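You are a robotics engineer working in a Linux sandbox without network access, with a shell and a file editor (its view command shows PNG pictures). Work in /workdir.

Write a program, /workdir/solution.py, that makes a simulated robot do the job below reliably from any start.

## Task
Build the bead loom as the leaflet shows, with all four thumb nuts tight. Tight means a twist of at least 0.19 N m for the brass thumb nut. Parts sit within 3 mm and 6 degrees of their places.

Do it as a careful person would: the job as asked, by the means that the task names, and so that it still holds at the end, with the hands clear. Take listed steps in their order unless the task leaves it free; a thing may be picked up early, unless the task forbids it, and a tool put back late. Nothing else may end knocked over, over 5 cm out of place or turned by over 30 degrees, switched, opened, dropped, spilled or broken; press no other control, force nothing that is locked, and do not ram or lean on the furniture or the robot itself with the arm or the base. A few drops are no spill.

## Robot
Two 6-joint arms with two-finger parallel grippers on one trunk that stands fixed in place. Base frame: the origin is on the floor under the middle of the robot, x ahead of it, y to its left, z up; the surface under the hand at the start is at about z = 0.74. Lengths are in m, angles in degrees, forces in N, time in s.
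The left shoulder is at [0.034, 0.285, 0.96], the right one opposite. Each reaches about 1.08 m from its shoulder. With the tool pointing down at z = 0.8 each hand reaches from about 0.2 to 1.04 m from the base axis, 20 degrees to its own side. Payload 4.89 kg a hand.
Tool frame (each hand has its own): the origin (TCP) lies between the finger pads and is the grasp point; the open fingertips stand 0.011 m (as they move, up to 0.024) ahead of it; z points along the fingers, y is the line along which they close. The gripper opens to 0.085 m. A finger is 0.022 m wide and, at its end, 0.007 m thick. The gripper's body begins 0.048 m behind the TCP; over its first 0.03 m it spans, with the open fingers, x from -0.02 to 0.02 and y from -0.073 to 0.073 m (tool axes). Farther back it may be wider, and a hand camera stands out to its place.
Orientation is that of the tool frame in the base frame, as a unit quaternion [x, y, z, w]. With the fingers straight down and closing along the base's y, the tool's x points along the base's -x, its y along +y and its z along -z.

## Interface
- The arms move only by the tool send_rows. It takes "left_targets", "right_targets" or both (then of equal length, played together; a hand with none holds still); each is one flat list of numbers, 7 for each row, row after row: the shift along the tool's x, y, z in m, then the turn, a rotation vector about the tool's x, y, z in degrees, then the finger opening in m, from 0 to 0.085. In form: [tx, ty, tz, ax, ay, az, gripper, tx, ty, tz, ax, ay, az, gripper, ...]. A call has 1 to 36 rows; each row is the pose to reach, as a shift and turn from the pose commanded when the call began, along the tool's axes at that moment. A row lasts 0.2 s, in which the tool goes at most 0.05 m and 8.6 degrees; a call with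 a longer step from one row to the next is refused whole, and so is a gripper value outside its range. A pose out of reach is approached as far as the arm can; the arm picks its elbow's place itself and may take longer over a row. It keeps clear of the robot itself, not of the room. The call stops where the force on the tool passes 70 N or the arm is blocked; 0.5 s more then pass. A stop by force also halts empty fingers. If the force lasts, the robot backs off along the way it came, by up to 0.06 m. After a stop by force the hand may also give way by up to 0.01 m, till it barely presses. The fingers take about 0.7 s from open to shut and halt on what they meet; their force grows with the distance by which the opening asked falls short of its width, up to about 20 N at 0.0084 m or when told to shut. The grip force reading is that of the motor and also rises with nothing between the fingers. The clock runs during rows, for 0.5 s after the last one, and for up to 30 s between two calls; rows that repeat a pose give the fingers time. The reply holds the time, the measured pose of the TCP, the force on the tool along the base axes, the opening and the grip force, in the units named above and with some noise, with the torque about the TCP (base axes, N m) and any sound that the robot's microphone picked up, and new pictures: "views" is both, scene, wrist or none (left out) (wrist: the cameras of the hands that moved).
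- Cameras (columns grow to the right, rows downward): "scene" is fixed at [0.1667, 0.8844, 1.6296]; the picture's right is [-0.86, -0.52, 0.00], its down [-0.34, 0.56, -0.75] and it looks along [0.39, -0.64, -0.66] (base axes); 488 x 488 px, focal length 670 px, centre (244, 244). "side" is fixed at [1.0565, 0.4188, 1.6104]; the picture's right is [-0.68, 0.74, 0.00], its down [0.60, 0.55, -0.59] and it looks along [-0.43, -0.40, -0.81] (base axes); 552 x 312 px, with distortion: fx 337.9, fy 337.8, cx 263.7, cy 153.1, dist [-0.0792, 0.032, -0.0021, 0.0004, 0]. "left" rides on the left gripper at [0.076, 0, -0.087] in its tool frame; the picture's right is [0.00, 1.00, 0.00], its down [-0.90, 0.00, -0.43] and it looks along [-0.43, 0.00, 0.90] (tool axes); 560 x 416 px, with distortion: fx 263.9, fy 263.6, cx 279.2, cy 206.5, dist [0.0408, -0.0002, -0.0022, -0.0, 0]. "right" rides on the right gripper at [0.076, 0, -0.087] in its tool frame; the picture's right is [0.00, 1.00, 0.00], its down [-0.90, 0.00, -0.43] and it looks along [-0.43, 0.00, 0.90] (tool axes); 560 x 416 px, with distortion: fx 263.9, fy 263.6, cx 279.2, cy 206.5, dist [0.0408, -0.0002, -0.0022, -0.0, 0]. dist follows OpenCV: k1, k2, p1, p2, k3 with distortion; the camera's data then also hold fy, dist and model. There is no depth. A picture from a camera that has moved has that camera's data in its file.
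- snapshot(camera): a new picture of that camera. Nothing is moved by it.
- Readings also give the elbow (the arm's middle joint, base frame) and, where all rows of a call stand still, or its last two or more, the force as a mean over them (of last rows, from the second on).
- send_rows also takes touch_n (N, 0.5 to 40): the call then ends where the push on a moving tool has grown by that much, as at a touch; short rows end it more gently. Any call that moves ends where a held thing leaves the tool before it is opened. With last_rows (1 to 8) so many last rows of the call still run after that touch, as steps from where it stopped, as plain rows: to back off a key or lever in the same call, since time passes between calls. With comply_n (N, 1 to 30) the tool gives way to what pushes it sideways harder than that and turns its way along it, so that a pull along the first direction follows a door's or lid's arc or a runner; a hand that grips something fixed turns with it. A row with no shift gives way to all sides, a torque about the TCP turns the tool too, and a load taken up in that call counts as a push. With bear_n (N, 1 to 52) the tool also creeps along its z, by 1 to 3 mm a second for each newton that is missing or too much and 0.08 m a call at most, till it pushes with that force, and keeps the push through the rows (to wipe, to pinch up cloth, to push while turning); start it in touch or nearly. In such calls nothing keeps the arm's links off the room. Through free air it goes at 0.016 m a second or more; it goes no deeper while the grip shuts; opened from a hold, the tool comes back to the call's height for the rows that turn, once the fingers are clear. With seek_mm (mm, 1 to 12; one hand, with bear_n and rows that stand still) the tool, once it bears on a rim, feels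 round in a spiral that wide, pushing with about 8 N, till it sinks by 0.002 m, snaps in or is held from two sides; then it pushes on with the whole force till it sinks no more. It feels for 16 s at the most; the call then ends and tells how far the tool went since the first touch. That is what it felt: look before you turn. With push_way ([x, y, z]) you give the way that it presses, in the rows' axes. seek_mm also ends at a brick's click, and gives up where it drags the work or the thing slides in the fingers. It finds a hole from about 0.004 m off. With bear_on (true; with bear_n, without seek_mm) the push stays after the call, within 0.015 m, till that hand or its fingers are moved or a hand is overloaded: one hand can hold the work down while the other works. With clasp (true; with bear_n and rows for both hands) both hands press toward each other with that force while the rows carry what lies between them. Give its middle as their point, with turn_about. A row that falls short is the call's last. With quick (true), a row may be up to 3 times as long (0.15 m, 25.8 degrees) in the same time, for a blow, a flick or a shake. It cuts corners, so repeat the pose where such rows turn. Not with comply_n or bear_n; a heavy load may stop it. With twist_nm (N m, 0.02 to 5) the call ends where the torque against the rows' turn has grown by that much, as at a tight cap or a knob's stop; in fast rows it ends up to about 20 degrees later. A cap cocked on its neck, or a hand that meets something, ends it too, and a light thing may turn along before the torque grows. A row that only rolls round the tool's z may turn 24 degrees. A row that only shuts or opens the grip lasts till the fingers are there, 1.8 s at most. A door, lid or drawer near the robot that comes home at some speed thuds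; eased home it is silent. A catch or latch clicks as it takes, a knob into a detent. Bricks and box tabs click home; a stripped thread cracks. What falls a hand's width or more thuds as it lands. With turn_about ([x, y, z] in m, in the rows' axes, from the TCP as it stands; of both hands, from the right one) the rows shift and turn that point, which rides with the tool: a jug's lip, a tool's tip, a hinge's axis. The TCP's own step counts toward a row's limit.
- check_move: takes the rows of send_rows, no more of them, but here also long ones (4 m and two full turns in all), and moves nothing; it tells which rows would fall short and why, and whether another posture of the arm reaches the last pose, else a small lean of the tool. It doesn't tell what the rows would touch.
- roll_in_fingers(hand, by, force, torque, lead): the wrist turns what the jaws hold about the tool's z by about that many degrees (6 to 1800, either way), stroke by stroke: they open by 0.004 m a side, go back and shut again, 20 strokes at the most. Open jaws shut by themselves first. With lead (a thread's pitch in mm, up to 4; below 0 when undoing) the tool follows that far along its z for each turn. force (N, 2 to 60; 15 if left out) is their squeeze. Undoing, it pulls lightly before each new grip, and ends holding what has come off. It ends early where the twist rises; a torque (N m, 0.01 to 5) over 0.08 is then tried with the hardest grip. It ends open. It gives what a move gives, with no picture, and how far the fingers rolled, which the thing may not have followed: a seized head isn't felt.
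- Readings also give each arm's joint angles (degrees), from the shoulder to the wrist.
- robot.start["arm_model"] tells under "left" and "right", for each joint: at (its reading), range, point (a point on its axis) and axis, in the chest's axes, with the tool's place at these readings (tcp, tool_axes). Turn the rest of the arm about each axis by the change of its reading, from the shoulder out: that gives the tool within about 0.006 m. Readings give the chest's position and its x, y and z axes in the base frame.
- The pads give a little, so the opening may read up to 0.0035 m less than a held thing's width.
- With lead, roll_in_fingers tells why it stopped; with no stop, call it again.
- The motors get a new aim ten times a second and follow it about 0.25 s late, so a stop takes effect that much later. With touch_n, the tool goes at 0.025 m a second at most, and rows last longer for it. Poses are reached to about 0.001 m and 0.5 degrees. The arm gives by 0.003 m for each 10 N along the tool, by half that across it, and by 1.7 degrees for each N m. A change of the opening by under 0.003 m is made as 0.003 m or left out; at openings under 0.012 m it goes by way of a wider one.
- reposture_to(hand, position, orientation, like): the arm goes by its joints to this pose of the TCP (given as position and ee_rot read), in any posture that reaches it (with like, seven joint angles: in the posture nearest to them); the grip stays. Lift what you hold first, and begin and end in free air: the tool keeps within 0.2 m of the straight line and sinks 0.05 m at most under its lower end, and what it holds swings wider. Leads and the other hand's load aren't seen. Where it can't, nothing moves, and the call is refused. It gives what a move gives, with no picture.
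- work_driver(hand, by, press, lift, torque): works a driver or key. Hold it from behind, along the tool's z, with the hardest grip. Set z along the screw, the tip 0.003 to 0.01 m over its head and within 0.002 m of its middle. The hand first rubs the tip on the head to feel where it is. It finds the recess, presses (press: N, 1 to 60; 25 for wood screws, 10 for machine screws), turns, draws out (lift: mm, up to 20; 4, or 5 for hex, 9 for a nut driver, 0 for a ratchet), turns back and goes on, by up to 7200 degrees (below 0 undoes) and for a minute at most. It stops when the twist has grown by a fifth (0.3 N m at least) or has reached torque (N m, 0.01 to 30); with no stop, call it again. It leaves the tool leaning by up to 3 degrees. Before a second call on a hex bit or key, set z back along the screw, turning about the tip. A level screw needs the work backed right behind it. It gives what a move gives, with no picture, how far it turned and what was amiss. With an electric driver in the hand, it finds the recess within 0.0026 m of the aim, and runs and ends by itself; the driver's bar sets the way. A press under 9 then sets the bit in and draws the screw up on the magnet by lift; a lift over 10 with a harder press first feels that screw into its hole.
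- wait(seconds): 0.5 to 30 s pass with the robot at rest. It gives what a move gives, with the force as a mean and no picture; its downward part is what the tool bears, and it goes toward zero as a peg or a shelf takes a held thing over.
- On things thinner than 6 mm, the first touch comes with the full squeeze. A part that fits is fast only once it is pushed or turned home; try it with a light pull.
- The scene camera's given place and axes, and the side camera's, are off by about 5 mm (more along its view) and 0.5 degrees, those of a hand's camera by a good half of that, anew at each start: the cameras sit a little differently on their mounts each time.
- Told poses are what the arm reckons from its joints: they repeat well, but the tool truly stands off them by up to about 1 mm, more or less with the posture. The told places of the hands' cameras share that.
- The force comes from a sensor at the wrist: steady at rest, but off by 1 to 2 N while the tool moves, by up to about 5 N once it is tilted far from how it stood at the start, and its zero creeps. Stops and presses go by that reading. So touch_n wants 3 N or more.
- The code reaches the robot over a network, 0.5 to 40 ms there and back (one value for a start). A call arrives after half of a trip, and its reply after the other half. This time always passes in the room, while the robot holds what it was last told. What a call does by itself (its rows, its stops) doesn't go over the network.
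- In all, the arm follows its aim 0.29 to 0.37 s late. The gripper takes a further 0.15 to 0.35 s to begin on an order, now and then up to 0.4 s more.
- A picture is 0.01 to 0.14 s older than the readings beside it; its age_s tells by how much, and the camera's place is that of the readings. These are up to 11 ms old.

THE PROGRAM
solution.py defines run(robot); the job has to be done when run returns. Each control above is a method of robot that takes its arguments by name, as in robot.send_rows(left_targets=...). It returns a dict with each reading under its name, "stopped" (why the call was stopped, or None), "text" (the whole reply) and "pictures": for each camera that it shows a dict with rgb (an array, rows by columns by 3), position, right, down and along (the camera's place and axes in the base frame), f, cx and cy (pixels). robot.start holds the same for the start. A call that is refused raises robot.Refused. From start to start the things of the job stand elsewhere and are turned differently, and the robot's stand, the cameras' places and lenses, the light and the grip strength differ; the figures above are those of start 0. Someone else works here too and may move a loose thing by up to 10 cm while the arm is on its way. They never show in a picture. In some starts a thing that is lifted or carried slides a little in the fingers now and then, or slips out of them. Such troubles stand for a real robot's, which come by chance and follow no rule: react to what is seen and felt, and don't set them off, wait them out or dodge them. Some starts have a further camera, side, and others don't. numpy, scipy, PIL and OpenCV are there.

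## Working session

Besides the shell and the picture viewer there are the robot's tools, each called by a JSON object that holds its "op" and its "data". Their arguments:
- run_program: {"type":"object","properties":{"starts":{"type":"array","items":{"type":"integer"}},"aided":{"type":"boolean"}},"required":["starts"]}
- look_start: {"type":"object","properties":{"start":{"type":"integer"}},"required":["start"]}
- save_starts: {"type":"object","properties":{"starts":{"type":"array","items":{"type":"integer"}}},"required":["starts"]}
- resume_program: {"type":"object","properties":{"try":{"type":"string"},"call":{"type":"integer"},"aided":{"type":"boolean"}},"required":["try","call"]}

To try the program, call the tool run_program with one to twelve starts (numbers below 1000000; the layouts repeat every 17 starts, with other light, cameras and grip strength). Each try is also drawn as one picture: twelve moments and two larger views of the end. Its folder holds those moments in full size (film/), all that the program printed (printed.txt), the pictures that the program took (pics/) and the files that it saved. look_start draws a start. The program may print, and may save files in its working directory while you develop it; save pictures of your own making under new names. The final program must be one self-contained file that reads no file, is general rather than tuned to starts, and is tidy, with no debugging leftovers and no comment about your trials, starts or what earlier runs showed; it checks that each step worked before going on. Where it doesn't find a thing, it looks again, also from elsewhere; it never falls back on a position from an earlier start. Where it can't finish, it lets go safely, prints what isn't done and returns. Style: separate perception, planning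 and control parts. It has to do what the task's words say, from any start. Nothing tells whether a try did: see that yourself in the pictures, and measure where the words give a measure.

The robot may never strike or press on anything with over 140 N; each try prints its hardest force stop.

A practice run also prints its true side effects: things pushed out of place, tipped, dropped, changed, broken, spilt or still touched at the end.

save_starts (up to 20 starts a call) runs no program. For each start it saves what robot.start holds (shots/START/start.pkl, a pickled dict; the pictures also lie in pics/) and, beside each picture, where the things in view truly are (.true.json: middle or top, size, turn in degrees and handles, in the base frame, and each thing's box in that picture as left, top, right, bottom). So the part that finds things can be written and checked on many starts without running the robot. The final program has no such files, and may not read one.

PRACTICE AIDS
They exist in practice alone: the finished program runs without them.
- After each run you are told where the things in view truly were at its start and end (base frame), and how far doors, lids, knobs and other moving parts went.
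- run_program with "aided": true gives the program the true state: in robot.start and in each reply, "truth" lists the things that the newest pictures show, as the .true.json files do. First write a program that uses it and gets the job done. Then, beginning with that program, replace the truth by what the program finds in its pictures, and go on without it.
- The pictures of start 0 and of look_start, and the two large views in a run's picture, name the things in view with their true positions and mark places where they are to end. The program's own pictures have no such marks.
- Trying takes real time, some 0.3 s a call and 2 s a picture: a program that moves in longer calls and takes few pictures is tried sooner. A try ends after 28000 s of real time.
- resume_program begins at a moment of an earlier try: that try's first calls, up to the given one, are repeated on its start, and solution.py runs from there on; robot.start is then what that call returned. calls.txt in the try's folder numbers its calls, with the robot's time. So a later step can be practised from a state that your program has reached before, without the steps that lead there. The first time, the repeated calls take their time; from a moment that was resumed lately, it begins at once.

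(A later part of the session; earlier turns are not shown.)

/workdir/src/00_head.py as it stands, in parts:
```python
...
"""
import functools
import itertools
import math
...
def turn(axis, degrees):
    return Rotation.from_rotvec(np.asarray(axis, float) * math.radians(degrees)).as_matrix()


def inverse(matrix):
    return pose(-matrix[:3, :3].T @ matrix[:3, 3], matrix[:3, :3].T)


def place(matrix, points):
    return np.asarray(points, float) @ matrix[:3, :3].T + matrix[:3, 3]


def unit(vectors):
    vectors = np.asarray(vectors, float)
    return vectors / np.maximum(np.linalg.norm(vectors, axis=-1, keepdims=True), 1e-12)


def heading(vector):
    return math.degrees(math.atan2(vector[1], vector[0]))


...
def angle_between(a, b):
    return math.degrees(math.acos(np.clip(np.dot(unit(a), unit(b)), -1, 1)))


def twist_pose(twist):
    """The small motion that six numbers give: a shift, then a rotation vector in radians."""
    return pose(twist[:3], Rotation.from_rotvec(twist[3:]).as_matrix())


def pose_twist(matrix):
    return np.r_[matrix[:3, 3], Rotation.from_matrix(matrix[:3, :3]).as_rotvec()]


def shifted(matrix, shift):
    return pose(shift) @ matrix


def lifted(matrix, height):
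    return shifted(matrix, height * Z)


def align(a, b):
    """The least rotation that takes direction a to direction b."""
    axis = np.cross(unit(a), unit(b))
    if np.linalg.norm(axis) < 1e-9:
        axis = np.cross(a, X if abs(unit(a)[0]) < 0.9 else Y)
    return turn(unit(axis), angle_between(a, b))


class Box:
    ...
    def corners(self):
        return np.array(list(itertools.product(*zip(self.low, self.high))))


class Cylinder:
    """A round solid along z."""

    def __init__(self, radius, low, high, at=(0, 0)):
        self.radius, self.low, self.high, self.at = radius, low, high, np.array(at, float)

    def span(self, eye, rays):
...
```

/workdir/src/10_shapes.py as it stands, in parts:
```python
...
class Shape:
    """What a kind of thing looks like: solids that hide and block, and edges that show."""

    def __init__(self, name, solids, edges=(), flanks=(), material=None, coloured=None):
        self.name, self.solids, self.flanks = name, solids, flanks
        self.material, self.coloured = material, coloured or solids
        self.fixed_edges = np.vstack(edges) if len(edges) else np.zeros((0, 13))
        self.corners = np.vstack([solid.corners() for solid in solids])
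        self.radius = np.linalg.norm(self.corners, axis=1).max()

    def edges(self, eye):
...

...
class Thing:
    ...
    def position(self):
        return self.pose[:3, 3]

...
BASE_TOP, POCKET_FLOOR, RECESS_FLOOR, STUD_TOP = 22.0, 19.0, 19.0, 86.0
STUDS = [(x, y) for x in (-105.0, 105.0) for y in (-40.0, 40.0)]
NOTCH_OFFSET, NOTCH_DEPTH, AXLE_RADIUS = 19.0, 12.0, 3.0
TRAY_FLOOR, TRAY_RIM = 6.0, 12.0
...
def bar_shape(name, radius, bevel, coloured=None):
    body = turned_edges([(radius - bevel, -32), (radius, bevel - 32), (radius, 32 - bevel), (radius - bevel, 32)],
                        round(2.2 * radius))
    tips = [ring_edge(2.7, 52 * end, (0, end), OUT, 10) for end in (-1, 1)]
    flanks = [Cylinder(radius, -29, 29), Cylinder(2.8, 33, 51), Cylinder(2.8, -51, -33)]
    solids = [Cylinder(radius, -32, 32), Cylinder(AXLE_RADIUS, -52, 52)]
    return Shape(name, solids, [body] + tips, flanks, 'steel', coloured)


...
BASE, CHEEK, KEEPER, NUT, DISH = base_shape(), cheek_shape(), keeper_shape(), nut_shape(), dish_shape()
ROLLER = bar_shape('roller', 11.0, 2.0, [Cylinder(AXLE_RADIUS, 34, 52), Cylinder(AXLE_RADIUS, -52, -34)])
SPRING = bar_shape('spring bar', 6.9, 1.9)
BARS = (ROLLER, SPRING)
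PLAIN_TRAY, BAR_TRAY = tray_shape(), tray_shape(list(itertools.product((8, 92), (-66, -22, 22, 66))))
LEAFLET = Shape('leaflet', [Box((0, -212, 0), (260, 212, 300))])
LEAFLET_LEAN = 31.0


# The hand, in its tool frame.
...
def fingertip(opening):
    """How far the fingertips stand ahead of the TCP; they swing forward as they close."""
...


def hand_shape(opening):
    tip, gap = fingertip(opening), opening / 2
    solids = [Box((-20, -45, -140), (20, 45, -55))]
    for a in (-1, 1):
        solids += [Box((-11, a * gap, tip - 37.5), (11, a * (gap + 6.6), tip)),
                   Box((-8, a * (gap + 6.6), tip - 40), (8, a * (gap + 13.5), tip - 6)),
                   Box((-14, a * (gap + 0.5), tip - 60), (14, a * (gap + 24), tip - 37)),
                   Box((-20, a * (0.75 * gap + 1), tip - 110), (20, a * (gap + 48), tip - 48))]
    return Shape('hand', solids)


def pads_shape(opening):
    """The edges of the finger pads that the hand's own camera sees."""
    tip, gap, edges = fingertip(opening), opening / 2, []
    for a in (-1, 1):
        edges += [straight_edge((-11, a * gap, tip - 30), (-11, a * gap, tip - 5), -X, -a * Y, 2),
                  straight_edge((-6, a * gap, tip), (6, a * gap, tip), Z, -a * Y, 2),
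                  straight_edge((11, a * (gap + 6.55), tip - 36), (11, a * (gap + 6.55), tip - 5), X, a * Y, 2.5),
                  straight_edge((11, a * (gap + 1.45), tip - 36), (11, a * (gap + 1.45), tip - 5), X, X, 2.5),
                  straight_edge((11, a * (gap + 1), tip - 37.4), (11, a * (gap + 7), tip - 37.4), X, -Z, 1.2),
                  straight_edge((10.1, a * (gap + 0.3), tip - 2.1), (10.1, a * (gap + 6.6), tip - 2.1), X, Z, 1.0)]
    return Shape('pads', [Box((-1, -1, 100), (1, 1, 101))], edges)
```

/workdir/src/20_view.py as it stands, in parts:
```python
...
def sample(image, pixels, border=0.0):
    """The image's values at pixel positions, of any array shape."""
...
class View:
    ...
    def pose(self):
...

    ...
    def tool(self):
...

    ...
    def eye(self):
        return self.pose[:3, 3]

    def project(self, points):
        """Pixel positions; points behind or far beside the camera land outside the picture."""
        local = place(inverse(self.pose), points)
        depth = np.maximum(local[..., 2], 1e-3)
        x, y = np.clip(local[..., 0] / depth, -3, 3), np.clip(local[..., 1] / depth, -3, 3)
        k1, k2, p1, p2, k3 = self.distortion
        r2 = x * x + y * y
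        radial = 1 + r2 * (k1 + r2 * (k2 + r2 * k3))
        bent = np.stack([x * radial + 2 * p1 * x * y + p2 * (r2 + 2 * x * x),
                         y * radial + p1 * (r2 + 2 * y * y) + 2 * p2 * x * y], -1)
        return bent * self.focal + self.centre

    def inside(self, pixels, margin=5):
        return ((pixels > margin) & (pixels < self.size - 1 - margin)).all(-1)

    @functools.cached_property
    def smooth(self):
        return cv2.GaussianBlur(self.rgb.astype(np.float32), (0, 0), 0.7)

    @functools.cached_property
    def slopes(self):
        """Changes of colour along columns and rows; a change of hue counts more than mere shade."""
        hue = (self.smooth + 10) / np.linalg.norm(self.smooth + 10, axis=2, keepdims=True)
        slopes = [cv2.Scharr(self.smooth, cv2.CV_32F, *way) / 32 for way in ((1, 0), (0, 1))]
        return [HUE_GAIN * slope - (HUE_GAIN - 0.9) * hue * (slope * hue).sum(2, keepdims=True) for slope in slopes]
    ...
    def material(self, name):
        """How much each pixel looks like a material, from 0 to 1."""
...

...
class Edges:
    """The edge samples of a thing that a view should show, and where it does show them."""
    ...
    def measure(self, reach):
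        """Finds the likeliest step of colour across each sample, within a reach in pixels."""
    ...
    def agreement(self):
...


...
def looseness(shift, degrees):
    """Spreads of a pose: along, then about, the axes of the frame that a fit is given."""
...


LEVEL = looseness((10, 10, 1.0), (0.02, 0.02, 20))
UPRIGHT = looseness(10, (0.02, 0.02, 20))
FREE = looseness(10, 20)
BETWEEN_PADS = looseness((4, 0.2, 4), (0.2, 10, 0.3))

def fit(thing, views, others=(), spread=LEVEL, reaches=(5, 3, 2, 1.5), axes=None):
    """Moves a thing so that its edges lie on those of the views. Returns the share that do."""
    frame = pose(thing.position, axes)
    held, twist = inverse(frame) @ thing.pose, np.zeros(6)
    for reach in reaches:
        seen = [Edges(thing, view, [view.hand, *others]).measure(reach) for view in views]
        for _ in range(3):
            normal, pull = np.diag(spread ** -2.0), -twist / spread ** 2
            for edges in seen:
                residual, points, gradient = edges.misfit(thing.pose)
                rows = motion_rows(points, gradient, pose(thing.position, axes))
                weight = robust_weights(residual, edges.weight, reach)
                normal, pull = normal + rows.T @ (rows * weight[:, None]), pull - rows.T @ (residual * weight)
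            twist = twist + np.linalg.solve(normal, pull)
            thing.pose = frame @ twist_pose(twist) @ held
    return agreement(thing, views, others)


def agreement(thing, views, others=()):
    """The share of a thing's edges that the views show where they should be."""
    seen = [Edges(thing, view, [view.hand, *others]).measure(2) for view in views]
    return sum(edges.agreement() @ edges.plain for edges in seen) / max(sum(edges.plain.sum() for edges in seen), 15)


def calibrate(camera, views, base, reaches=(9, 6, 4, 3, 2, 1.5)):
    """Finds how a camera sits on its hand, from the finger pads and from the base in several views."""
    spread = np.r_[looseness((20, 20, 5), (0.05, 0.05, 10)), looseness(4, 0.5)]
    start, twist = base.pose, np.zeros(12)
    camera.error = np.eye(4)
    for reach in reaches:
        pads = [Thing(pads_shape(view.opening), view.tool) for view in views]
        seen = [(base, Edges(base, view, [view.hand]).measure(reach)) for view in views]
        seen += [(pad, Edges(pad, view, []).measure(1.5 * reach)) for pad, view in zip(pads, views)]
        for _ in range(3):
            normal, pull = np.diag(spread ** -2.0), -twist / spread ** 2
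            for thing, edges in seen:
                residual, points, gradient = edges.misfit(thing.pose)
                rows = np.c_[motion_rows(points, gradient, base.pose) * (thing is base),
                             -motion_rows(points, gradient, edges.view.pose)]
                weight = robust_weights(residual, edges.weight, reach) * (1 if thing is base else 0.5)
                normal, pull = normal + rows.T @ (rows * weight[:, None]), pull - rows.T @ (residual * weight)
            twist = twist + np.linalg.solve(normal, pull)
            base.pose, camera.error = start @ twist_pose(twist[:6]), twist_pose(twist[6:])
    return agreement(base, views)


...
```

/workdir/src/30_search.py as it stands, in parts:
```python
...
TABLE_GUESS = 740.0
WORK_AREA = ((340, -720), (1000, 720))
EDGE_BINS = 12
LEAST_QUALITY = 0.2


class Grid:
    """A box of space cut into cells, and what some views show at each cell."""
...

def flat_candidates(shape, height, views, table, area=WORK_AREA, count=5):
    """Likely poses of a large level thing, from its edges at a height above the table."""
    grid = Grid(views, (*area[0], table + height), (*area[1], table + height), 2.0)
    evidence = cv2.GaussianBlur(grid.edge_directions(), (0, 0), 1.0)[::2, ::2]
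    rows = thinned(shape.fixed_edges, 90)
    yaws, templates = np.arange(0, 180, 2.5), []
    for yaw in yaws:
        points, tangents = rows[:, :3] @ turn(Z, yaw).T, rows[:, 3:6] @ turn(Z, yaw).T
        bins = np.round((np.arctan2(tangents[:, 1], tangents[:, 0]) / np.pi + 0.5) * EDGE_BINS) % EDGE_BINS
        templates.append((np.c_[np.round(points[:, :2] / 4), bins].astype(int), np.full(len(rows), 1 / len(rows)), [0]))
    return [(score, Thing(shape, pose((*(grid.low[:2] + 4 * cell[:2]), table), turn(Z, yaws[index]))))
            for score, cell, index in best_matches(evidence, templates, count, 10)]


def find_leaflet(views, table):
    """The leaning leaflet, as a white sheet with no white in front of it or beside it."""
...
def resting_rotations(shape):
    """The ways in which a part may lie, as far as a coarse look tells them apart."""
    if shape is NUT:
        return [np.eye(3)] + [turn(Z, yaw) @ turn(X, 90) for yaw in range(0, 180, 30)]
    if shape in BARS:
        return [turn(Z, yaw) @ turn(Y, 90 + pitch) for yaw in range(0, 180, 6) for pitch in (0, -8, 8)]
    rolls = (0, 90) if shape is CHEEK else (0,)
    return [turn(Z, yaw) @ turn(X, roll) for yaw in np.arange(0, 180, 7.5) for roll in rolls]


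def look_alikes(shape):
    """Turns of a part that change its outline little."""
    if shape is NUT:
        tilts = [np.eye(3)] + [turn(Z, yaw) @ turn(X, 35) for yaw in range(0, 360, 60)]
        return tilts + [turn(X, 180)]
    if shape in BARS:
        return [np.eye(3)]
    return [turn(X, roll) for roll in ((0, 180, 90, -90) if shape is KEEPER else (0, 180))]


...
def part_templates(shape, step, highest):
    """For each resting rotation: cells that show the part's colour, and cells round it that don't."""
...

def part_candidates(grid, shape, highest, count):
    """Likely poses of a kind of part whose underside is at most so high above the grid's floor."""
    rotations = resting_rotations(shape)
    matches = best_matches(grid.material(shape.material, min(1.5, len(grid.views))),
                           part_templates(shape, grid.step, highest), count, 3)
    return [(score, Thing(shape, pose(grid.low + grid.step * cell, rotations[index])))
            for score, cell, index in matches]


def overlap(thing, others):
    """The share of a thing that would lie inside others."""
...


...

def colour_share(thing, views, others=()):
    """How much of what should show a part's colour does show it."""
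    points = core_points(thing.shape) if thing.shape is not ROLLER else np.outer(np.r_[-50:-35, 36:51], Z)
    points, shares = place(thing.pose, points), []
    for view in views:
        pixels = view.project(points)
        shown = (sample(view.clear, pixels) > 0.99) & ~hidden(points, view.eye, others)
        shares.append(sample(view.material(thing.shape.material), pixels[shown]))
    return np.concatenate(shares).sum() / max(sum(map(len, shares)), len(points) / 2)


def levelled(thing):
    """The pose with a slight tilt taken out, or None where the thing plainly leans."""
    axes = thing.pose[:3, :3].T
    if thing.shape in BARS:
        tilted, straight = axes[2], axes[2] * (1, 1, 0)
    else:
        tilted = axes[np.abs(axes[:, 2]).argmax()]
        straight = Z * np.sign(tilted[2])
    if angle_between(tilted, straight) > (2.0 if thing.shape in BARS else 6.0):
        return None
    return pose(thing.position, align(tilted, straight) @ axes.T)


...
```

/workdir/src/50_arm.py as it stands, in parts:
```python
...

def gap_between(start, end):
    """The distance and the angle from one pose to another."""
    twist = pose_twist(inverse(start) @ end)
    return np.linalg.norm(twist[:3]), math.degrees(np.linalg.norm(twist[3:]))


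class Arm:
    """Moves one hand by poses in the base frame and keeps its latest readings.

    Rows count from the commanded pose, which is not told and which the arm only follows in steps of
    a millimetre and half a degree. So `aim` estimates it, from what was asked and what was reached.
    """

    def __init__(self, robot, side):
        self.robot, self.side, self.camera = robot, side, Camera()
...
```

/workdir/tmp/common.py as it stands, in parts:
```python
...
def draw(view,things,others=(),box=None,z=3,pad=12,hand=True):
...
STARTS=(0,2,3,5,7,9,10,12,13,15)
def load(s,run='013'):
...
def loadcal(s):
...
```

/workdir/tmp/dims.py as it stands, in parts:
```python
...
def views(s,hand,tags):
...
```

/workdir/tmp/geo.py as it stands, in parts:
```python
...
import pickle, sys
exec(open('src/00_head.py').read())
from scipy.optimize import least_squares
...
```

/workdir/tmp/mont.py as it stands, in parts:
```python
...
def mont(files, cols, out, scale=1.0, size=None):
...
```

```bash
cd /workdir && cat > tmp/d5.py <<'E'
exec(open('/workdir/tmp/common.py').read())
NAMES={CHEEK:'loom cheek',KEEPER:'axle keeper',DISH:'bead dish',NUT:'brass thumb nut'}
def ev(t,V,others):
    S=[Edges(t,v,[v.hand,*others]).measure(2) for v in V]
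    a=np.concatenate([e.agreement() for e in S]); p=np.concatenate([e.plain for e in S])
    return (a@p)/p.sum(), (a-0.35)@p, (a-.3).sum()
R={}
for s in STARTS:
    cams,V,get,base=loadcal(s)
    for sh,n in NAMES.items():
        side='left' if sh in (CHEEK,KEEPER) else 'right'; W=V['inspect',side]
        allp=[Thing(k,p) for k,m in NAMES.items() for p in get(m)]
        for p in get(n):
            if sh is NUT and abs(p[2,3]-753)>.5: continue
            oth=[o for o in allp if np.linalg.norm(o.position-p[:3,3])>5]
            r=[]
            for ch in ([np.eye(3),turn(X,180)]+([turn(X,90),turn(X,-90)] if sh is KEEPER else [])):
                t=Thing(sh,p@pose(rotation=ch)); fit(t,W,oth,UPRIGHT,(4,2.5,1.5)); r.append(ev(t,W,oth))
            t=Thing(sh,p.copy()); fit(t,W,oth,UPRIGHT,(4,2.5,1.5)); fit(t,W,oth,FREE,(2.5,1.5,1.5)); f=ev(t,W,oth)
            r=np.array(r); R.setdefault(n,[]).append(np.r_[r[0],r[1:].max(0)-r[0],np.array(f)-r[0],angle_between(t.pose[:3,2],Z)])
for n,r in R.items():
    r=np.array(r); print(n,len(r)); print(np.percentile(r,[0,10,50,90,100],axis=0))
E
python tmp/d5.py
```

```text
loom cheek 40
[[  0.84 133.81 158.73  -0.11 -51.29 -60.4   -0.    -3.53  -3.55   0.08]
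 [  0.86 141.95 163.52  -0.1  -47.87 -57.03   0.    -0.62  -0.62   0.15]
 [  0.9  158.5  180.28  -0.07 -42.11 -49.2    0.     0.57   0.55   0.32]
 [  0.94 171.33 195.16  -0.05 -23.42 -29.38   0.01   2.43   2.28   0.52]
 [  0.96 180.32 206.21  -0.03 -22.4  -27.89   0.04   6.44   3.33   0.7 ]]
axle keeper 40
[[  0.79  87.43  98.71  -0.21 -42.24 -43.27  -0.    -6.24  -7.13   0.05]
 [  0.83 100.97 111.81  -0.2  -39.06 -40.43  -0.    -0.79  -0.81   0.67]
 [  0.91 116.23 128.73  -0.19 -26.29 -27.6    0.     0.61   0.7    1.41]
 [  0.94 126.77 140.    -0.16 -20.83 -20.76   0.01   4.12   4.52   2.54]
 [  0.96 131.37 145.24  -0.14 -17.25 -16.58   0.04   4.88   5.94   6.39]]
bead dish 10
[[  0.6   72.39  95.46  -0.06 -53.04 -69.11  -0.    -2.02  -1.05   0.47]
 [  0.62  77.17 104.08  -0.05 -51.64 -65.21   0.    -0.83   0.88   0.53]
 [  0.74 112.64 136.41  -0.   -39.84 -55.3    0.01   5.49   8.28   1.02]
 [  0.78 119.12 152.09   0.03 -22.4  -36.47   0.06  16.74  18.05   3.74]
 [  0.81 132.43 158.1    0.04 -18.76 -36.28   0.08  20.11  23.42   5.54]]
brass thumb nut 15
[[  0.78  59.09  65.79  -0.37 -52.17 -53.4   -0.01  -1.65  -1.65   0.49]
 [  0.79  59.9   66.72  -0.24 -34.75 -36.19  -0.    -1.1   -1.24   0.68]
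 [  0.8   62.55  69.42  -0.19 -30.16 -30.94   0.    -0.04  -0.04   1.82]
 [  0.85  66.98  73.78  -0.15 -24.98 -26.04   0.01   2.11   2.21   3.01]
 [  0.85  70.06  77.06  -0.14 -23.38 -23.93   0.02   3.19   3.29   4.14]]
```

```bash
cd /workdir && cat > tmp/d6.py <<'E'
exec(open('/workdir/tmp/common.py').read())
ims=[]
for s in (9,12,13):
    cams,V,get,base=loadcal(s); O=V['over','left']+V['over','right']
    g=Grid(O,(340,-620,740),(1000,560,740),3.0)
    rgb=sum(sample(v.rgb.astype(np.float32),p)*w[...,None] for v,p,w in zip(O,g.pixels,g.seen))/np.maximum(g.witnesses,1e-3)[...,None]
    m=g.material('mat')[:,:,0]
    im=rgb[::-1,::-1,0,::-1].astype(np.uint8); mm=(m[::-1,::-1]*255).astype(np.uint8)
    ims+=[np.ascontiguousarray(im),cv2.cvtColor(mm,cv2.COLOR_GRAY2BGR)]
mont(ims,2,'tmp/a.png')
E
python tmp/d6.py
```

```text
(no output)
```

View /workdir/tmp/a.png

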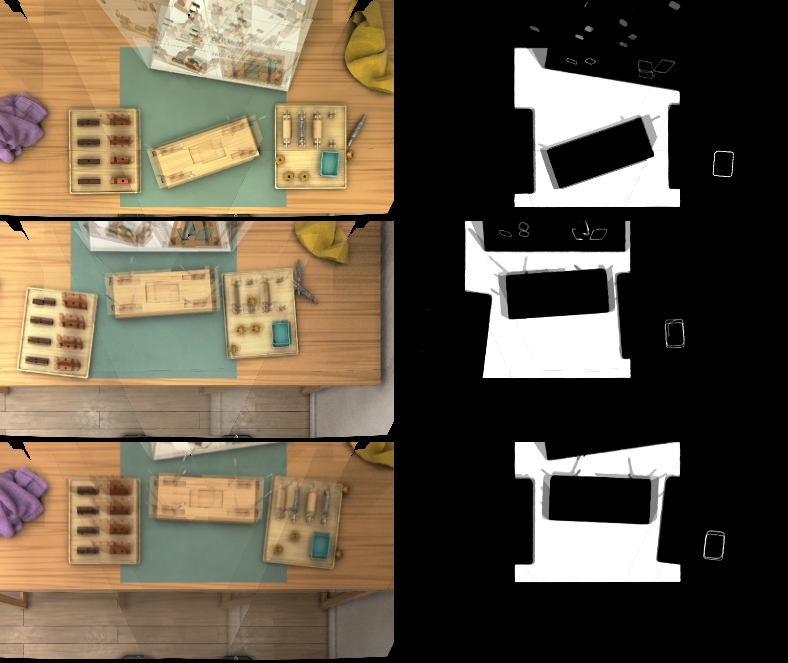

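```bash
cd /workdir && python - <<'E'
import re
p='src/00_head.py'; s=open(p).read()
s=s.replace('import functools\n','import collections\nimport functools\n')
s=s.replace('''        return np.array(list(itertools.product(*zip(self.low, self.high))))
''','''        return np.array(list(itertools.product(*zip(self.low, self.high))))

    def shell(self):
        """Points all over the faces, closer together on a small box."""
        step = np.clip((self.high - self.low).max() / 11, 3, 12)
        axes = [np.linspace(low, high, 1 + math.ceil((high - low) / step)) for low, high in zip(self.low, self.high)]
        points = np.stack(np.meshgrid(*axes), -1).reshape(-1, 3)
        return points[self.distance(points) > -0.01]
''')
open(p,'w').write(s)

p='src/10_shapes.py'; s=open(p).read()
s=s.replace('''    def __init__(self, name, solids, edges=(), flanks=(), material=None, coloured=None):
        self.name, self.solids, self.flanks = name, solids, flanks
''','''    def __init__(self, name, solids, edges=(), flanks=(), material=None, coloured=None, up=Z):
        self.name, self.solids, self.flanks, self.up = name, solids, flanks, up
''')
s=s.replace("return Shape(name, solids, [body] + tips, flanks, 'steel', coloured)","return Shape(name, solids, [body] + tips, flanks, 'steel', coloured, up=Y)")
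s=s.replace('''        return self.pose[:3, 3]

    def distance''','''        return self.pose[:3, 3]

    @property
    def tilt(self):
        """The angle from the way up that it has in the loom."""
        return angle_between(self.pose[:3, :3] @ self.shape.up, Z)

    def distance''')
s=s.replace("LEAFLET_LEAN = 31.0\n","LEAFLET_LEAN = 31.0\nTABLE = Shape('table', [Box((-2000, -2000, -100), (2000, 2000, 0))])\n"+'''

class Seat:
    """A part's place in the base's frame, and how far above it the part meets what guides it in."""

    def __init__(self, shape, position, entry):
        self.shape, self.pose, self.entry = shape, pose(position, align(shape.up, Z)), entry


CHEEK_TOP = POCKET_FLOOR + 46
AXLE_HEIGHT, KEEPER_TOP = CHEEK_TOP - NOTCH_DEPTH + AXLE_RADIUS, CHEEK_TOP + 10
SEATS = (  # in the leaflet's order
    [Seat(CHEEK, (*stud, CHEEK_TOP - 23), STUD_TOP - POCKET_FLOOR) for stud in STUDS]
    + [Seat(DISH, (0, 0, RECESS_FLOOR + 9), BASE_TOP - RECESS_FLOOR)]
    + [Seat(SPRING, (end * (105 - NOTCH_OFFSET), 0, AXLE_HEIGHT), 16) for end in (-1, 1)]
    + [Seat(ROLLER, (end * (105 + NOTCH_OFFSET), 0, AXLE_HEIGHT), 20) for end in (-1, 1)]
    + [Seat(KEEPER, (*stud, KEEPER_TOP - 7.5), STUD_TOP - CHEEK_TOP) for stud in STUDS]
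    + [Seat(NUT, (*stud, KEEPER_TOP + 7), STUD_TOP - KEEPER_TOP) for stud in STUDS])
''')
a=s.index('def hand_shape(opening):'); b=s.index('def pads_shape')
s=s[:a]+'''def hand_shape(opening):
    tip, gap = fingertip(opening), opening / 2
    solids = [Box((-20, -45, -140), (20, 45, -55))]
    for a in (-1, 1):
        solids += [Box((-11, a * gap, tip - 37.5), (11, a * (gap + 6.6), tip - 3)),
                   Box((-8, a * gap, tip - 6), (8, a * (gap + 6.6), tip)),
                   Box((-8, a * (gap + 6.6), tip - 40), (8, a * (gap + 13.5), tip - 6)),
                   Box((-14, a * (gap + 0.5), tip - 60), (14, a * (gap + 20), tip - 37)),
                   Box((-20, a * (0.75 * gap + 1), tip - 110), (20, a * (gap + 31), tip - 46)),
                   Box((-20, a * (gap + 31), tip - 110), (20, a * (gap + 48), tip - 58))]
    return Shape('hand', solids)


@functools.cache
def hand_points(opening):
    """Points all over the hand, with its camera and wrist."""
    behind = [Box((-40, -40, -290), (40, 40, -78)), Box((40, -46, -125), (100, 46, -74))]
    return np.vstack([solid.shell() for solid in hand_shape(opening).solids + behind])


'''+s[b:]
open(p,'w').write(s)

p='src/20_view.py'; s=open(p).read()
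s=s.replace('''Moves a thing so that its edges lie on those of the views. Returns the share that do."""''','''Moves a thing so that its edges lie on those of the views."""''')
s=s.replace('''            thing.pose = frame @ twist_pose(twist) @ held
    return agreement(thing, views, others)
''','''            thing.pose = frame @ twist_pose(twist) @ held
    return Match(thing, views, others)
''')
a=s.index('def agreement(thing'); b=s.index('def calibrate')
s=s[:a]+'''class Match:
    """How well the views bear out a thing at its pose."""

    def __init__(self, thing, views, others=()):
        seen = [Edges(thing, view, [view.hand, *others]).measure(2) for view in views]
        agreed = sum(edges.agreement() @ edges.plain for edges in seen)
        self.shown = sum(edges.plain.sum() for edges in seen)
        self.share = agreed / max(self.shown, 15)
        self.evidence = agreed - 0.35 * self.shown


'''+s[b:]
s=s.replace("    return agreement(base, views)\n","    return Match(base, views)\n")
open(p,'w').write(s)

p='src/30_search.py'; s=open(p).read()
s=s.replace("LEAST_QUALITY = 0.2\n","")
a=s.index('def look_alikes'); b=s.index('@functools.cache\ndef part_templates')
s=s[:a]+'''def look_alikes(shape):
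    """Turns of a part that change its outline little."""
    if shape is NUT:
        return [np.eye(3), turn(X, 180)] + [turn(Z, yaw) @ turn(X, 35) for yaw in range(0, 360, 60)]
    rolls = (0,) if shape in BARS else (0, 180, 90, -90) if shape is KEEPER else (0, 180)
    return [turn(X, roll) for roll in rolls]


'''+s[b:]
s=s.replace("    rolls = (0, 90) if shape is CHEEK else (0,)\n    return [turn(Z, yaw) @ turn(X, roll) for yaw in np.arange(0, 180, 7.5) for roll in rolls]",
"    rolls = (0, 90) if shape in (CHEEK, DISH) else (0,)\n    return [turn(Z, yaw) @ turn(X, roll) for yaw in np.arange(0, 180, 7.5) for roll in rolls]")
s=s.replace('''def part_candidates(grid, shape, highest, count):''','''def part_candidates(grid, shape, highest):''').replace("part_templates(shape, grid.step, highest), count, 3)","part_templates(shape, grid.step, highest), 40, 3)")
s=s.replace('''    return [(score, Thing(shape, pose(grid.low + grid.step * cell, rotations[index])))
            for score, cell, index in matches]''','''    return [Thing(shape, pose(grid.low + grid.step * cell, rotations[index]))
            for score, cell, index in matches if score > 0.3]''')
a=s.index('def levelled')
s=s[:a]+'''def levelled(part):
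    """The nearest pose in which the part lies level."""
    axes = part.pose[:3, :3].T
    if part.shape in BARS or part.shape is NUT and abs(axes[2, 2]) < 0.5:
        tilted, straight = axes[2], axes[2] * (1, 1, 0)
    else:
        tilted = axes[2 if part.shape is NUT else np.abs(axes[:, 2]).argmax()]
        straight = Z * np.sign(tilted[2])
    return pose(part.position, align(tilted, straight) @ axes.T)


def spun_level(part):
    """The same pose; a round part that does not stand upright is spun so that its x is level."""
    axis = part.pose[:3, 2]
    if part.shape not in (NUT, *BARS) or abs(axis[2]) > 0.9999:
        return part.pose
    across = unit(np.cross(Z, axis))
    return pose(part.position, np.c_[across, np.cross(axis, across), axis])


def settled(guess, views, others, reaches=(4, 2.5, 1.5)):
    """The part fitted in the attitude that the views bear out best, level and upright where in doubt."""
    trials = []
    for start in [guess.pose] + [levelled(guess) @ pose(rotation=change) for change in look_alikes(guess.shape)]:
        free = Thing(guess.shape, start)
        trials.append((fit(free, views, others, FREE, reaches), free, 1.0))
        level = Thing(guess.shape, levelled(free))
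        if gap_between(level.pose, free.pose)[1] < 15:
            trials.append((fit(level, views, others, UPRIGHT, reaches[-2:]), level, 1.1))
    for _, part, _ in trials:
        part.pose = spun_level(part)
    match, part, _ = max(trials, key=lambda trial: trial[0].evidence * trial[2] * (1.1 if trial[1].tilt < 45 else 1))
    part.match, part.colour = match, colour_share(part, views, others)
    return part


def convincing(part):
    return part.match.share > (0.42 if part.shape is SPRING else 0.5) and part.colour > 0.4


def detect_parts(views, spot, radius, table, wanted, known, highest):
    """Loose parts round a spot: at most wanted[shape] of each kind, none of them inside a known thing."""
    grid = Grid(views, (*(spot[:2] - radius), table), (*(spot[:2] + radius), table + highest + 48), 3.0)
    found = []
    for shape, count in wanted.items():
        options = []
        guesses = (guess for guess in part_candidates(grid, shape, highest)
                   if overlap(guess, known + found + options) < 0.3)
        for guess in itertools.islice(guesses, 2 * count + 6):
            part = settled(guess, views, known + found)
            if convincing(part) and overlap(part, known + found + options) < 0.2:
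                options.append(part)
        found += sorted(options, key=lambda option: -option.match.share - option.colour)[:count]
    return found
'''
open(p,'w').write(s)

p='src/50_arm.py'; s=open(p).read()
a=s.index('def gap_between'); b=s.index('class Arm')
g=s[a:b]; s=s[:a]+s[b:]; open(p,'w').write(s)
p='src/00_head.py'; s=open(p).read()
s=s.replace('def shifted(',g+'def shifted(',1); open(p,'w').write(s)
E
cat > src/35_world.py <<'E'


# ============================================================================ perception: what is where

class World:
    """Everything that has been seen, and which seats of the loom are filled."""

    def __init__(self):
        self.table = TABLE_GUESS
        self.base = self.leaflet = None
        self.trays, self.loose, self.filled = [], [], []
        self.mat = np.zeros((0, 3))

    def seated(self, seat):
        return Thing(seat.shape, self.base.pose @ seat.pose)

    def things(self, *but):
        known = [self.base, self.leaflet, *self.trays, *self.loose, *map(self.seated, self.filled)]
        return [thing for thing in known if thing is not None and thing not in but]

    def obstacles(self, *but):
        return self.things(*but) + [Thing(TABLE, pose(self.table * Z))]

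    def missing(self):
        """How many parts of each kind are neither in the loom nor known to lie somewhere."""
        needed = collections.Counter(seat.shape for seat in SEATS if seat not in self.filled)
        return needed - collections.Counter(part.shape for part in self.loose)

    def map_table(self, views):
        """Finds the leaflet, the trays and the bare mat from above. Returns likely poses of the base."""
        self.leaflet = find_leaflet(views, self.table) or self.leaflet
        self.trays = [tray for score, tray in flat_candidates(PLAIN_TRAY, TRAY_RIM, views, self.table, 2) if score > 0.6]
        grid = Grid(views, (*WORK_AREA[0], self.table), (*WORK_AREA[1], self.table), 5.0)
        inland = ndimage.distance_transform_edt(grid.material('mat') > 0.5, grid.step)
        self.mat = grid.low + 3 * grid.step * np.argwhere(inland[::3, ::3] > 35)
        return [base for score, base in flat_candidates(BASE, BASE_TOP, views, self.table, 3) if score > 0.4]

    def measure_tray(self, tray, views):
        """Fits a tray and tells which of its kinds it is."""
        tray.pose[2, 3] = self.table
        fit(tray, views, (), FLAT, (6, 4, 2, 1.5))
        kinds = [tray] + [Thing(BAR_TRAY, tray.pose @ pose(rotation=turn(Z, yaw))) for yaw in (0, 180)]
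        best = max(kinds, key=lambda kind: Match(kind, views).evidence)
        tray.shape, tray.pose = best.shape, best.pose

    def track(self, fixture, views, others=()):
        """Follows small shifts of the base or a tray. Returns False where it is no longer there."""
        others = self.things(fixture) + list(others)
        trial = Thing(fixture.shape, fixture.pose)
        if Match(trial, views, others).shown < 50:
            return True
        if fit(trial, views, others, FLAT, (6, 3, 2, 1.5)).share < 0.45:
            return False
        fixture.pose = pose((*trial.position[:2], self.table), turn(Z, heading(trial.pose[:3, 0])))
        return True

    def update_parts(self, views, spot, radius):
        """Measures anew the loose parts round a spot, forgets those that are gone and adds any that were missing."""
        for part in list(self.loose):
            if np.linalg.norm((part.position - spot)[:2]) < radius - part.shape.radius:
                fresh = settled(part, views, self.things(part), (6, 3, 2, 1.5))
                part.pose = fresh.pose
                if not convincing(fresh) or overlap(part, self.things(part)) > 0.3:
                    self.loose.remove(part)
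        if self.missing():
            highest = STUD_TOP if self.base.distance([spot])[0] < radius / 2 else 26
            self.loose += detect_parts(views, spot, radius, self.table, self.missing(), self.things(), highest)

    def seating_error(self, seat, views):
        """How far, in millimetres and degrees, the part in a seat is off its place; None if it is not seen there."""
        part, others = self.seated(seat), [self.base] + [self.seated(other) for other in self.filled if other is not seat]
        if fit(part, views, others, looseness(3, 2), (5, 3, 2, 1.5)).share < 0.4:
            return None
        twist = pose_twist(inverse(self.seated(seat).pose) @ part.pose)
        turned = twist[3:5] if seat.shape in (NUT, *BARS) else twist[3:]
        return np.linalg.norm(twist[:3]), math.degrees(np.linalg.norm(turned))


def held_pose(load, view):
    """Where a view shows a held part, in the tool frame; None if it does not show it."""
    trials = []
    for slide in itertools.product((0, -4, 4), [0], (0, 4, 9)):
        for pitch in (0, -10, 10):
            part = Thing(load.shape, view.tool @ pose(slide, turn(Y, pitch)) @ load.pose)
            trials.append((fit(part, [view], (), BETWEEN_PADS, (8, 4, 2.5, 1.5), view.tool[:3, :3]), part))
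            if trials[0][0].share > 0.65:
                break
        if trials[0][0].share > 0.65:
            break
    match, part = max(trials, key=lambda trial: trial[0].evidence)
    return inverse(view.tool) @ part.pose if match.share > 0.4 else None
E
python - <<'E'
p='/workdir/src/20_view.py'; s=open(p).read()
s=s.replace("LEVEL = looseness((10, 10, 1.0), (0.02, 0.02, 20))","FLAT = looseness((10, 10, 0.05), (0.02, 0.02, 20))").replace("spread=LEVEL","spread=FLAT")
open(p,'w').write(s)
p='/workdir/src/30_search.py'; s=open(p).read()
s=s.replace("def flat_candidates(shape, height, views, table, area=WORK_AREA, count=5):","def flat_candidates(shape, height, views, table, count):").replace("grid = Grid(views, (*area[0], table + height), (*area[1], table + height), 2.0)","grid = Grid(views, (*WORK_AREA[0], table + height), (*WORK_AREA[1], table + height), 2.0)")
open(p,'w').write(s)
E
cat > tmp/d2.py <<'E'
exec(open('/workdir/tmp/common.py').read())
NAMES={CHEEK:'loom cheek',KEEPER:'axle keeper',DISH:'bead dish',SPRING:'spring bar',ROLLER:'warp roller',NUT:'brass thumb nut'}
WS={}
for s in STARTS:
    cams,V,get,base=loadcal(s); O=V['over','left']+V['over','right']; w=World(); w.map_table(O); w.base=base; t=time.time()
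    r=pickle.load(open('/workdir/tmp/cal.pkl','rb'))[s]
    for k in cams: cams[k].bias=np.array([0,0,740-r[k][2][2,3]])
    base.pose[2,3]=740
    print(s,end=' ')
    for tray in w.trays:
        W=V['inspect','left' if tray.position[1]>0 else 'right']; w.measure_tray(tray,W); w.update_parts(W,tray.position,210)
        print(f'T{Match(tray,W).share:.2f}{"B" if tray.shape is BAR_TRAY else ""}',end=' ')
    for p in w.loose:
        e=min(np.linalg.norm(x[:3,3]-p.position) for x in get(NAMES[p.shape]))
        if p.shape in BARS or (e>2 and p.shape is not NUT) or p.tilt>1: print(f'{p.shape.name[:2]}({p.match.share*100:.0f},{p.colour*100:.0f} e{e:.0f}'+(f' t{p.tilt:.0f})' if p.tilt>.5 else ')'),end=' ')
    print('miss',[k.name for k in w.missing().elements()],round(time.time()-t))
    WS[s]=dict(base=base.pose,leaf=w.leaflet.pose,trays=[(t.shape is BAR_TRAY,t.pose) for t in w.trays],mat=w.mat,loose=[(p.shape.name,p.pose) for p in w.loose])
pickle.dump(WS,open('tmp/worlds.pkl','wb'))
E
python tmp/d2.py
```

```text
0 T0.85 T0.73B ch(83,77 e1 t180) di(78,82 e2) sp(46,87 e2) sp(45,86 e3) ro(78,82 e2) ro(75,79 e2) miss [] 11
2 T0.87 T0.72B di(74,89 e2) sp(60,76 e2 t3) sp(45,76 e5 t9) ro(72,97 e2) ro(77,79 e2) miss [] 13
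3 T0.74B T0.82 sp(62,81 e2) sp(50,83 e193 t3) ro(82,84 e1) ro(84,80 e1) nu(54,100 e316 t60) ch(90,84 e2) ch(87,82 e2) ch(90,75 e2) ch(80,76 e1 t180) miss [] 9
5 T0.64 T0.75B sp(55,78 e3) sp(54,74 e4) ro(76,79 e2) ro(72,74 e2) nu(80,98 e124 t40) nu(79,97 e2 t41) miss ['dish'] 11
7 T0.87 T0.73B sp(50,79 e3) sp(50,78 e229) ro(77,83 e3) ro(75,76 e2) nu(73,96 e2 t12) nu(63,96 e279 t143) miss ['dish'] 11
9 T0.73B T0.87 sp(63,82 e4) sp(49,84 e1) ro(78,88 e1) ro(80,85 e1) nu(79,98 e149 t34) ch(87,75 e1 t180) miss ['cheek'] 10
10 T0.85 T0.74B ch(89,72 e1 t180) di(62,81 e2) sp(51,84 e165) sp(59,76 e1) ro(70,77 e3) ro(65,80 e3) nu(80,97 e130 t36) nu(76,96 e119 t34) miss [] 12
12 T0.86 T0.73B ch(82,75 e1 t180) sp(54,85 e2) sp(54,80 e5 t8) ro(76,82 e2) nu(54,100 e276 t50) miss ['dish', 'roller'] 11
13 T0.87 T0.83 ch(86,73 e1 t180) sp(55,76 e2) sp(49,78 e2) ro(70,75 e1) nu(78,99 e192 t33) nu(71,98 e2 t34) miss ['dish', 'roller'] 10
15 T0.80 T0.68 ch(87,85 e2) ch(90,79 e2) ch(87,72 e2) ke(89,57 e3) ke(81,64 e2) sp(62,85 e2) sp(48,85 e4) ro(80,83 e1) ro(76,80 e1) nu(78,96 e135 t29) nu(65,66 e3 t18) miss [] 10
```

```bash
cd /workdir && cat > tmp/d7.py <<'E'
exec(open('/workdir/tmp/common.py').read())
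SH={s.name:s for s in (CHEEK,KEEPER,DISH,SPRING,ROLLER,NUT)}
WS=pickle.load(open('tmp/worlds.pkl','rb')); ims=[]
for s,side,k in ((3,'right',1),(7,'right',1),(10,'right',1),(12,'right',1),(13,'right',1),(9,'left',1)):
    cams,V,get,base=loadcal(s); P=[Thing(SH[n],p) for n,p in WS[s]['loose'] if (p[1,3]>0)==(side=='left')]
    ims.append(draw(V['inspect',side][k],P,P,box=(40,0,520,330),z=1.15))
mont(ims,2,'tmp/a.png')
E
python tmp/d7.py
```

```text
(no output)
```

View /workdir/tmp/a.png

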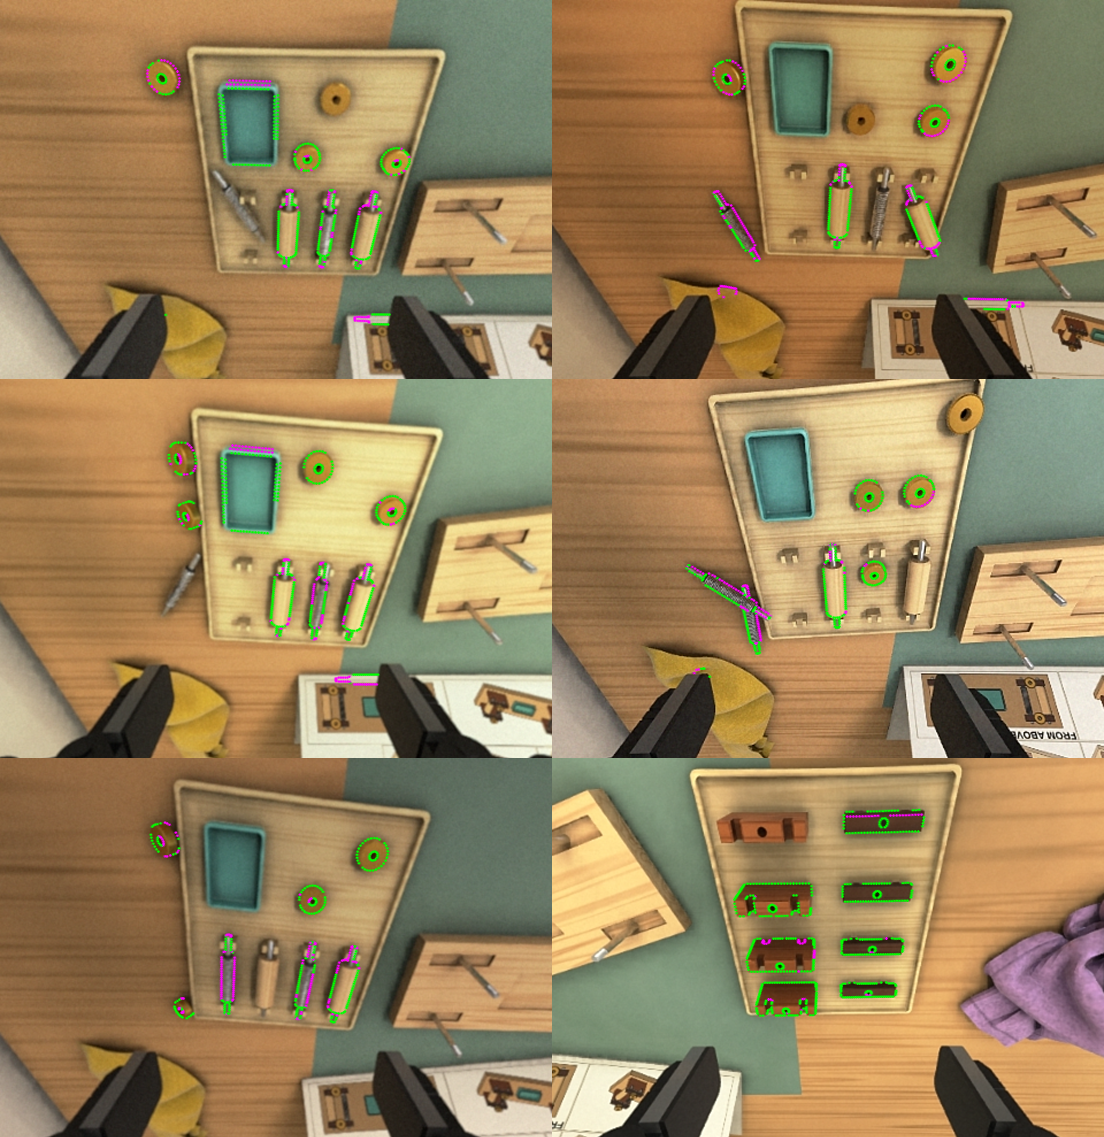

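```bash
cd /workdir && python - <<'E'
p='src/30_search.py'; s=open(p).read()
a=s.index('def colour_share'); b=s.index('def levelled')
s=s[:a]+s[b:]
s=s.replace('''    return [Thing(shape, pose(grid.low + grid.step * cell, rotations[index]))
            for score, cell, index in matches if score > 0.3]''','''    return [(score, Thing(shape, pose(grid.low + grid.step * cell, rotations[index])))
            for score, cell, index in matches if score > 0.45]''')
a=s.index('    match, part, _ = max(trials')
s=s[:a]+'''    return max(trials, key=lambda trial: trial[0].evidence * trial[2] * (1.1 if trial[1].tilt < 45 else 1))[:2]


def detect_parts(views, spot, radius, table, wanted, known, highest):
    """Loose parts round a spot: at most wanted[shape] of each kind, none of them inside a known thing."""
    grid = Grid(views, (*(spot[:2] - radius), table), (*(spot[:2] + radius), table + highest + 48), 3.0)
    found = []
    for shape, count in wanted.items():
        options = {}
        for score, guess in part_candidates(grid, shape, highest):
            others = known + found + list(options)
            raised = (Thing(shape, lifted(guess.pose, height)) for height in (0, 2, 4, 6))
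            guess = min(raised, key=lambda part: round(overlap(part, others), 1))
            if overlap(guess, others) > 0.3:
                continue
            match, part = settled(guess, views, others)
            if (match.share > 0.35 and score + match.share > 1.1 and overlap(part, others) < 0.2
                    and gap_between(guess.pose, part.pose)[0] < 12):
                options[part] = score + match.share
        found += sorted(options, key=options.get, reverse=True)[:count]
        for part in options: part.dbg = options[part]
    return found
'''
s=s.replace("def settled(guess, views, others, reaches=(4, 2.5, 1.5)):","def settled(guess, views, others, reaches=(5, 3, 2, 1.5)):")
open(p,'w').write(s)
p='src/35_world.py'; s=open(p).read()
a=s.index('    def update_parts'); b=s.index('    def seating_error')
s=s[:a]+'''    def update_parts(self, views, spot, radius):
        """Replaces what was known of the loose parts round a spot by what the views show."""
        self.loose = [part for part in self.loose if np.linalg.norm((part.position - spot)[:2]) > radius - 45]
        highest = STUD_TOP if self.base.distance([spot])[0] < radius / 2 else 26
        self.loose += detect_parts(views, spot, radius, self.table, self.missing(), self.things(), highest)

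'''+s[b:]
open(p,'w').write(s)
E
sed -i 's/({p.match.share\*100:.0f},{p.colour\*100:.0f} e/({p.dbg*100:.0f} e/' tmp/d2.py; python tmp/d2.py
```

```text
0 T0.85 T0.73B ch(155 e1 t180) di(173 e2) sp(140 e3) sp(126 e3) ro(144 e2) ro(141 e2) miss [] 13
2 T0.87 T0.72B di(172 e2) sp(139 e2 t2) sp(131 e3 t12) ro(147 e2) ro(131 e2) miss [] 13
3 T0.74B T0.82 sp(149 e2) sp(135 e2) ro(156 e1) ro(154 e2) ch(164 e2) ch(156 e2) ch(155 e2) miss ['cheek'] 12
5 T0.64 T0.75B sp(137 e3) sp(135 e4) ro(148 e2) ro(144 e2) nu(172 e123 t41) nu(172 e2 t42) miss ['dish'] 12
7 T0.87 T0.73B sp(138 e3) sp(136 e3) ro(139 e3) ro(136 e2) nu(163 e2 t13) miss ['dish'] 13
9 T0.73B T0.87 sp(151 e4) sp(133 e2) ro(163 e1) ro(156 e1) nu(173 e149 t35) miss ['cheek'] 12
10 T0.85 T0.74B sp(138 e3) sp(131 e3) ro(130 e3) ro(126 e3) nu(169 e130 t36) nu(166 e119 t34) miss ['dish'] 12
12 T0.86 T0.73B sp(134 e4 t9) sp(128 e2) ro(136 e2) ro(112 e125) nu(146 e2 t10) miss ['dish'] 12
13 T0.87 T0.83 sp(128 e2) sp(126 e2) ro(127 e1) nu(168 e192 t34) nu(164 e2 t34) miss ['cheek', 'dish', 'roller'] 10
15 T0.80 T0.68 ch(163 e2) ch(156 e2) ch(152 e2) ke(162 e3) ke(160 e2) sp(147 e2) sp(144 e2) ro(160 e1) ro(152 e1) nu(169 e135 t30) miss [] 13
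```

```bash
cd /workdir && cat > tmp/d8.py <<'E'
exec(open('/workdir/tmp/common.py').read())
SH={s.name:s for s in (CHEEK,KEEPER,DISH,SPRING,ROLLER,NUT)}
NAMES={CHEEK:'loom cheek',KEEPER:'axle keeper',DISH:'bead dish',SPRING:'spring bar',ROLLER:'warp roller',NUT:'brass thumb nut'}
WS=pickle.load(open('tmp/worlds.pkl','rb'))
for s,side,sh in ((3,'left',CHEEK),(9,'left',CHEEK),(5,'right',DISH),(7,'right',DISH),(12,'right',ROLLER),(13,'right',ROLLER)):
    cams,V,get,base=loadcal(s); r=pickle.load(open('/workdir/tmp/cal.pkl','rb'))[s]
    for k in cams: cams[k].bias=np.array([0,0,740-r[k][2][2,3]])
    W=V['inspect',side]; tray=[Thing(BAR_TRAY if b else PLAIN_TRAY,p) for b,p in WS[s]['trays'] if (p[1,3]>0)==(side=='left')][0]
    g=Grid(W,(*(tray.position[:2]-210),740),(*(tray.position[:2]+210),814),3.0); print(s,sh.name)
    for score,gs in part_candidates(g,sh,26)[:5]:
        T=min(get(NAMES[sh]),key=lambda x:np.linalg.norm(x[:3,3]-gs.position)); m,p=settled(gs,W,[tray])
        print('  ',round(float(score),2),(gs.position-T[:3,3]).round(),'ov',round(overlap(gs,[tray]),2),'->',round(m.share,2),round(m.evidence),(p.position-T[:3,3]).round(1),round(p.tilt),'ov',round(overlap(p,[tray]),2))
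E
python tmp/d8.py
```

```text
3 cheek
   0.75 [ 2. -0.  1.] ov 0.0 -> 0.9 158 [ 0.1  0.2 -2. ] 0 ov 0.0
   0.73 [-2. -1. 10.] ov 0.0 -> 0.86 134 [-0.2  0.3 -1.8] 0 ov 0.0
   0.68 [ 3. -2. -5.] ov 0.09 -> 0.87 151 [ 0.4  0.2 -2.1] 0 ov 0.08
   0.67 [ 1. -2.  1.] ov 0.0 -> 0.9 163 [ 0.6  0.3 -2. ] 0 ov 0.0
9 cheek
   0.69 [ 0. -1. 10.] ov 0.0 -> 0.94 157 [ 0.1  0.5 -1. ] 0 ov 0.0
   0.67 [ 1. -1.  1.] ov 0.0 -> 0.91 165 [ 0.  -0.1 -1.1] 0 ov 0.0
   0.63 [ 2. -6. -5.] ov 0.09 -> 0.41 12 [ 0.  -3.7 -6.5] 173 ov 0.05
   0.6 [-1. -2. 10.] ov 0.0 -> 0.92 176 [ 0.   0.2 -1. ] 0 ov 0.0
5 dish
   0.97 [ 3. -0.  0.] ov 0.0 -> 0.67 80 [ 1.6  0.9 -2.5] 6 ov 0.3
   0.47 [234. 174.  15.] ov 0.0 -> 0.3 -4 [236.  179.8  21.5] 98 ov 0.0
7 dish
   0.98 [-2.  2.  3.] ov 0.0 -> 0.79 133 [-0.5  0.7 -2.3] 3 ov 0.25
12 roller
   0.76 [  35. -120.  -10.] ov 0.0 -> 0.35 0 [  38.5 -120.3  -11.3] 0 ov 0.0
   0.74 [149.  66.   5.] ov 0.0 -> 0.26 -13 [149.1  63.4   7.1] 9 ov 0.0
   0.68 [140.  81. -10.] ov 0.0 -> 0.34 -1 [144.3  87.2 -16.5] 0 ov 0.0
   0.63 [-250.  -24.  -10.] ov 0.0 -> 0.24 -19 [-243.7  -26.9   -6.7] 0 ov 0.0
   0.59 [-250.   63.  -10.] ov 0.0 -> 0.23 -13 [-248.7   63.3  -10.2] 3 ov 0.0
13 roller
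   0.62 [-24.   1.   2.] ov 0.0 -> 0.25 -24 [-26.5  -2.3   3.9] 1 ov 0.0
   0.62 [-10. -21.  -1.] ov 0.0 -> 0.3 -13 [ -8.6 -21.4  -2.2] 1 ov 0.0
   0.62 [-12. -20.  -1.] ov 0.0 -> 0.27 -19 [-12.7 -22.    0.6] 0 ov 0.0
   0.58 [-6. 22. -1.] ov 0.0 -> 0.27 -19 [-4.4 22.5 -1.7] 2 ov 0.0
   0.57 [21. -2.  2.] ov 0.0 -> 0.21 -35 [21.1 -3.7  3.6] 7 ov 0.0
```

```bash
cd /workdir && cat > tmp/d9.py <<'E'
exec(open('/workdir/tmp/common.py').read())
ims=[]
for s in (12,13):
    cams,V,get,base=loadcal(s); c=np.mean([p[:3,3] for p in get('warp roller')],0)
    for v in V['inspect','right']:
        F=pose(c); P=np.stack(np.meshgrid(np.arange(-75,75,.8),np.arange(90,-90,-.8),[0]),-1)[:,:,0]; px=v.project(place(F,P))
        ims.append(np.hstack([sample(v.rgb[:,:,::-1].astype(np.float32),px).astype(np.uint8),cv2.cvtColor((255*sample(v.material('steel'),px)).astype(np.uint8),cv2.COLOR_GRAY2BGR)]))
mont(ims,3,'tmp/a.png')
E
python tmp/d9.py
```

```text
(no output)
```

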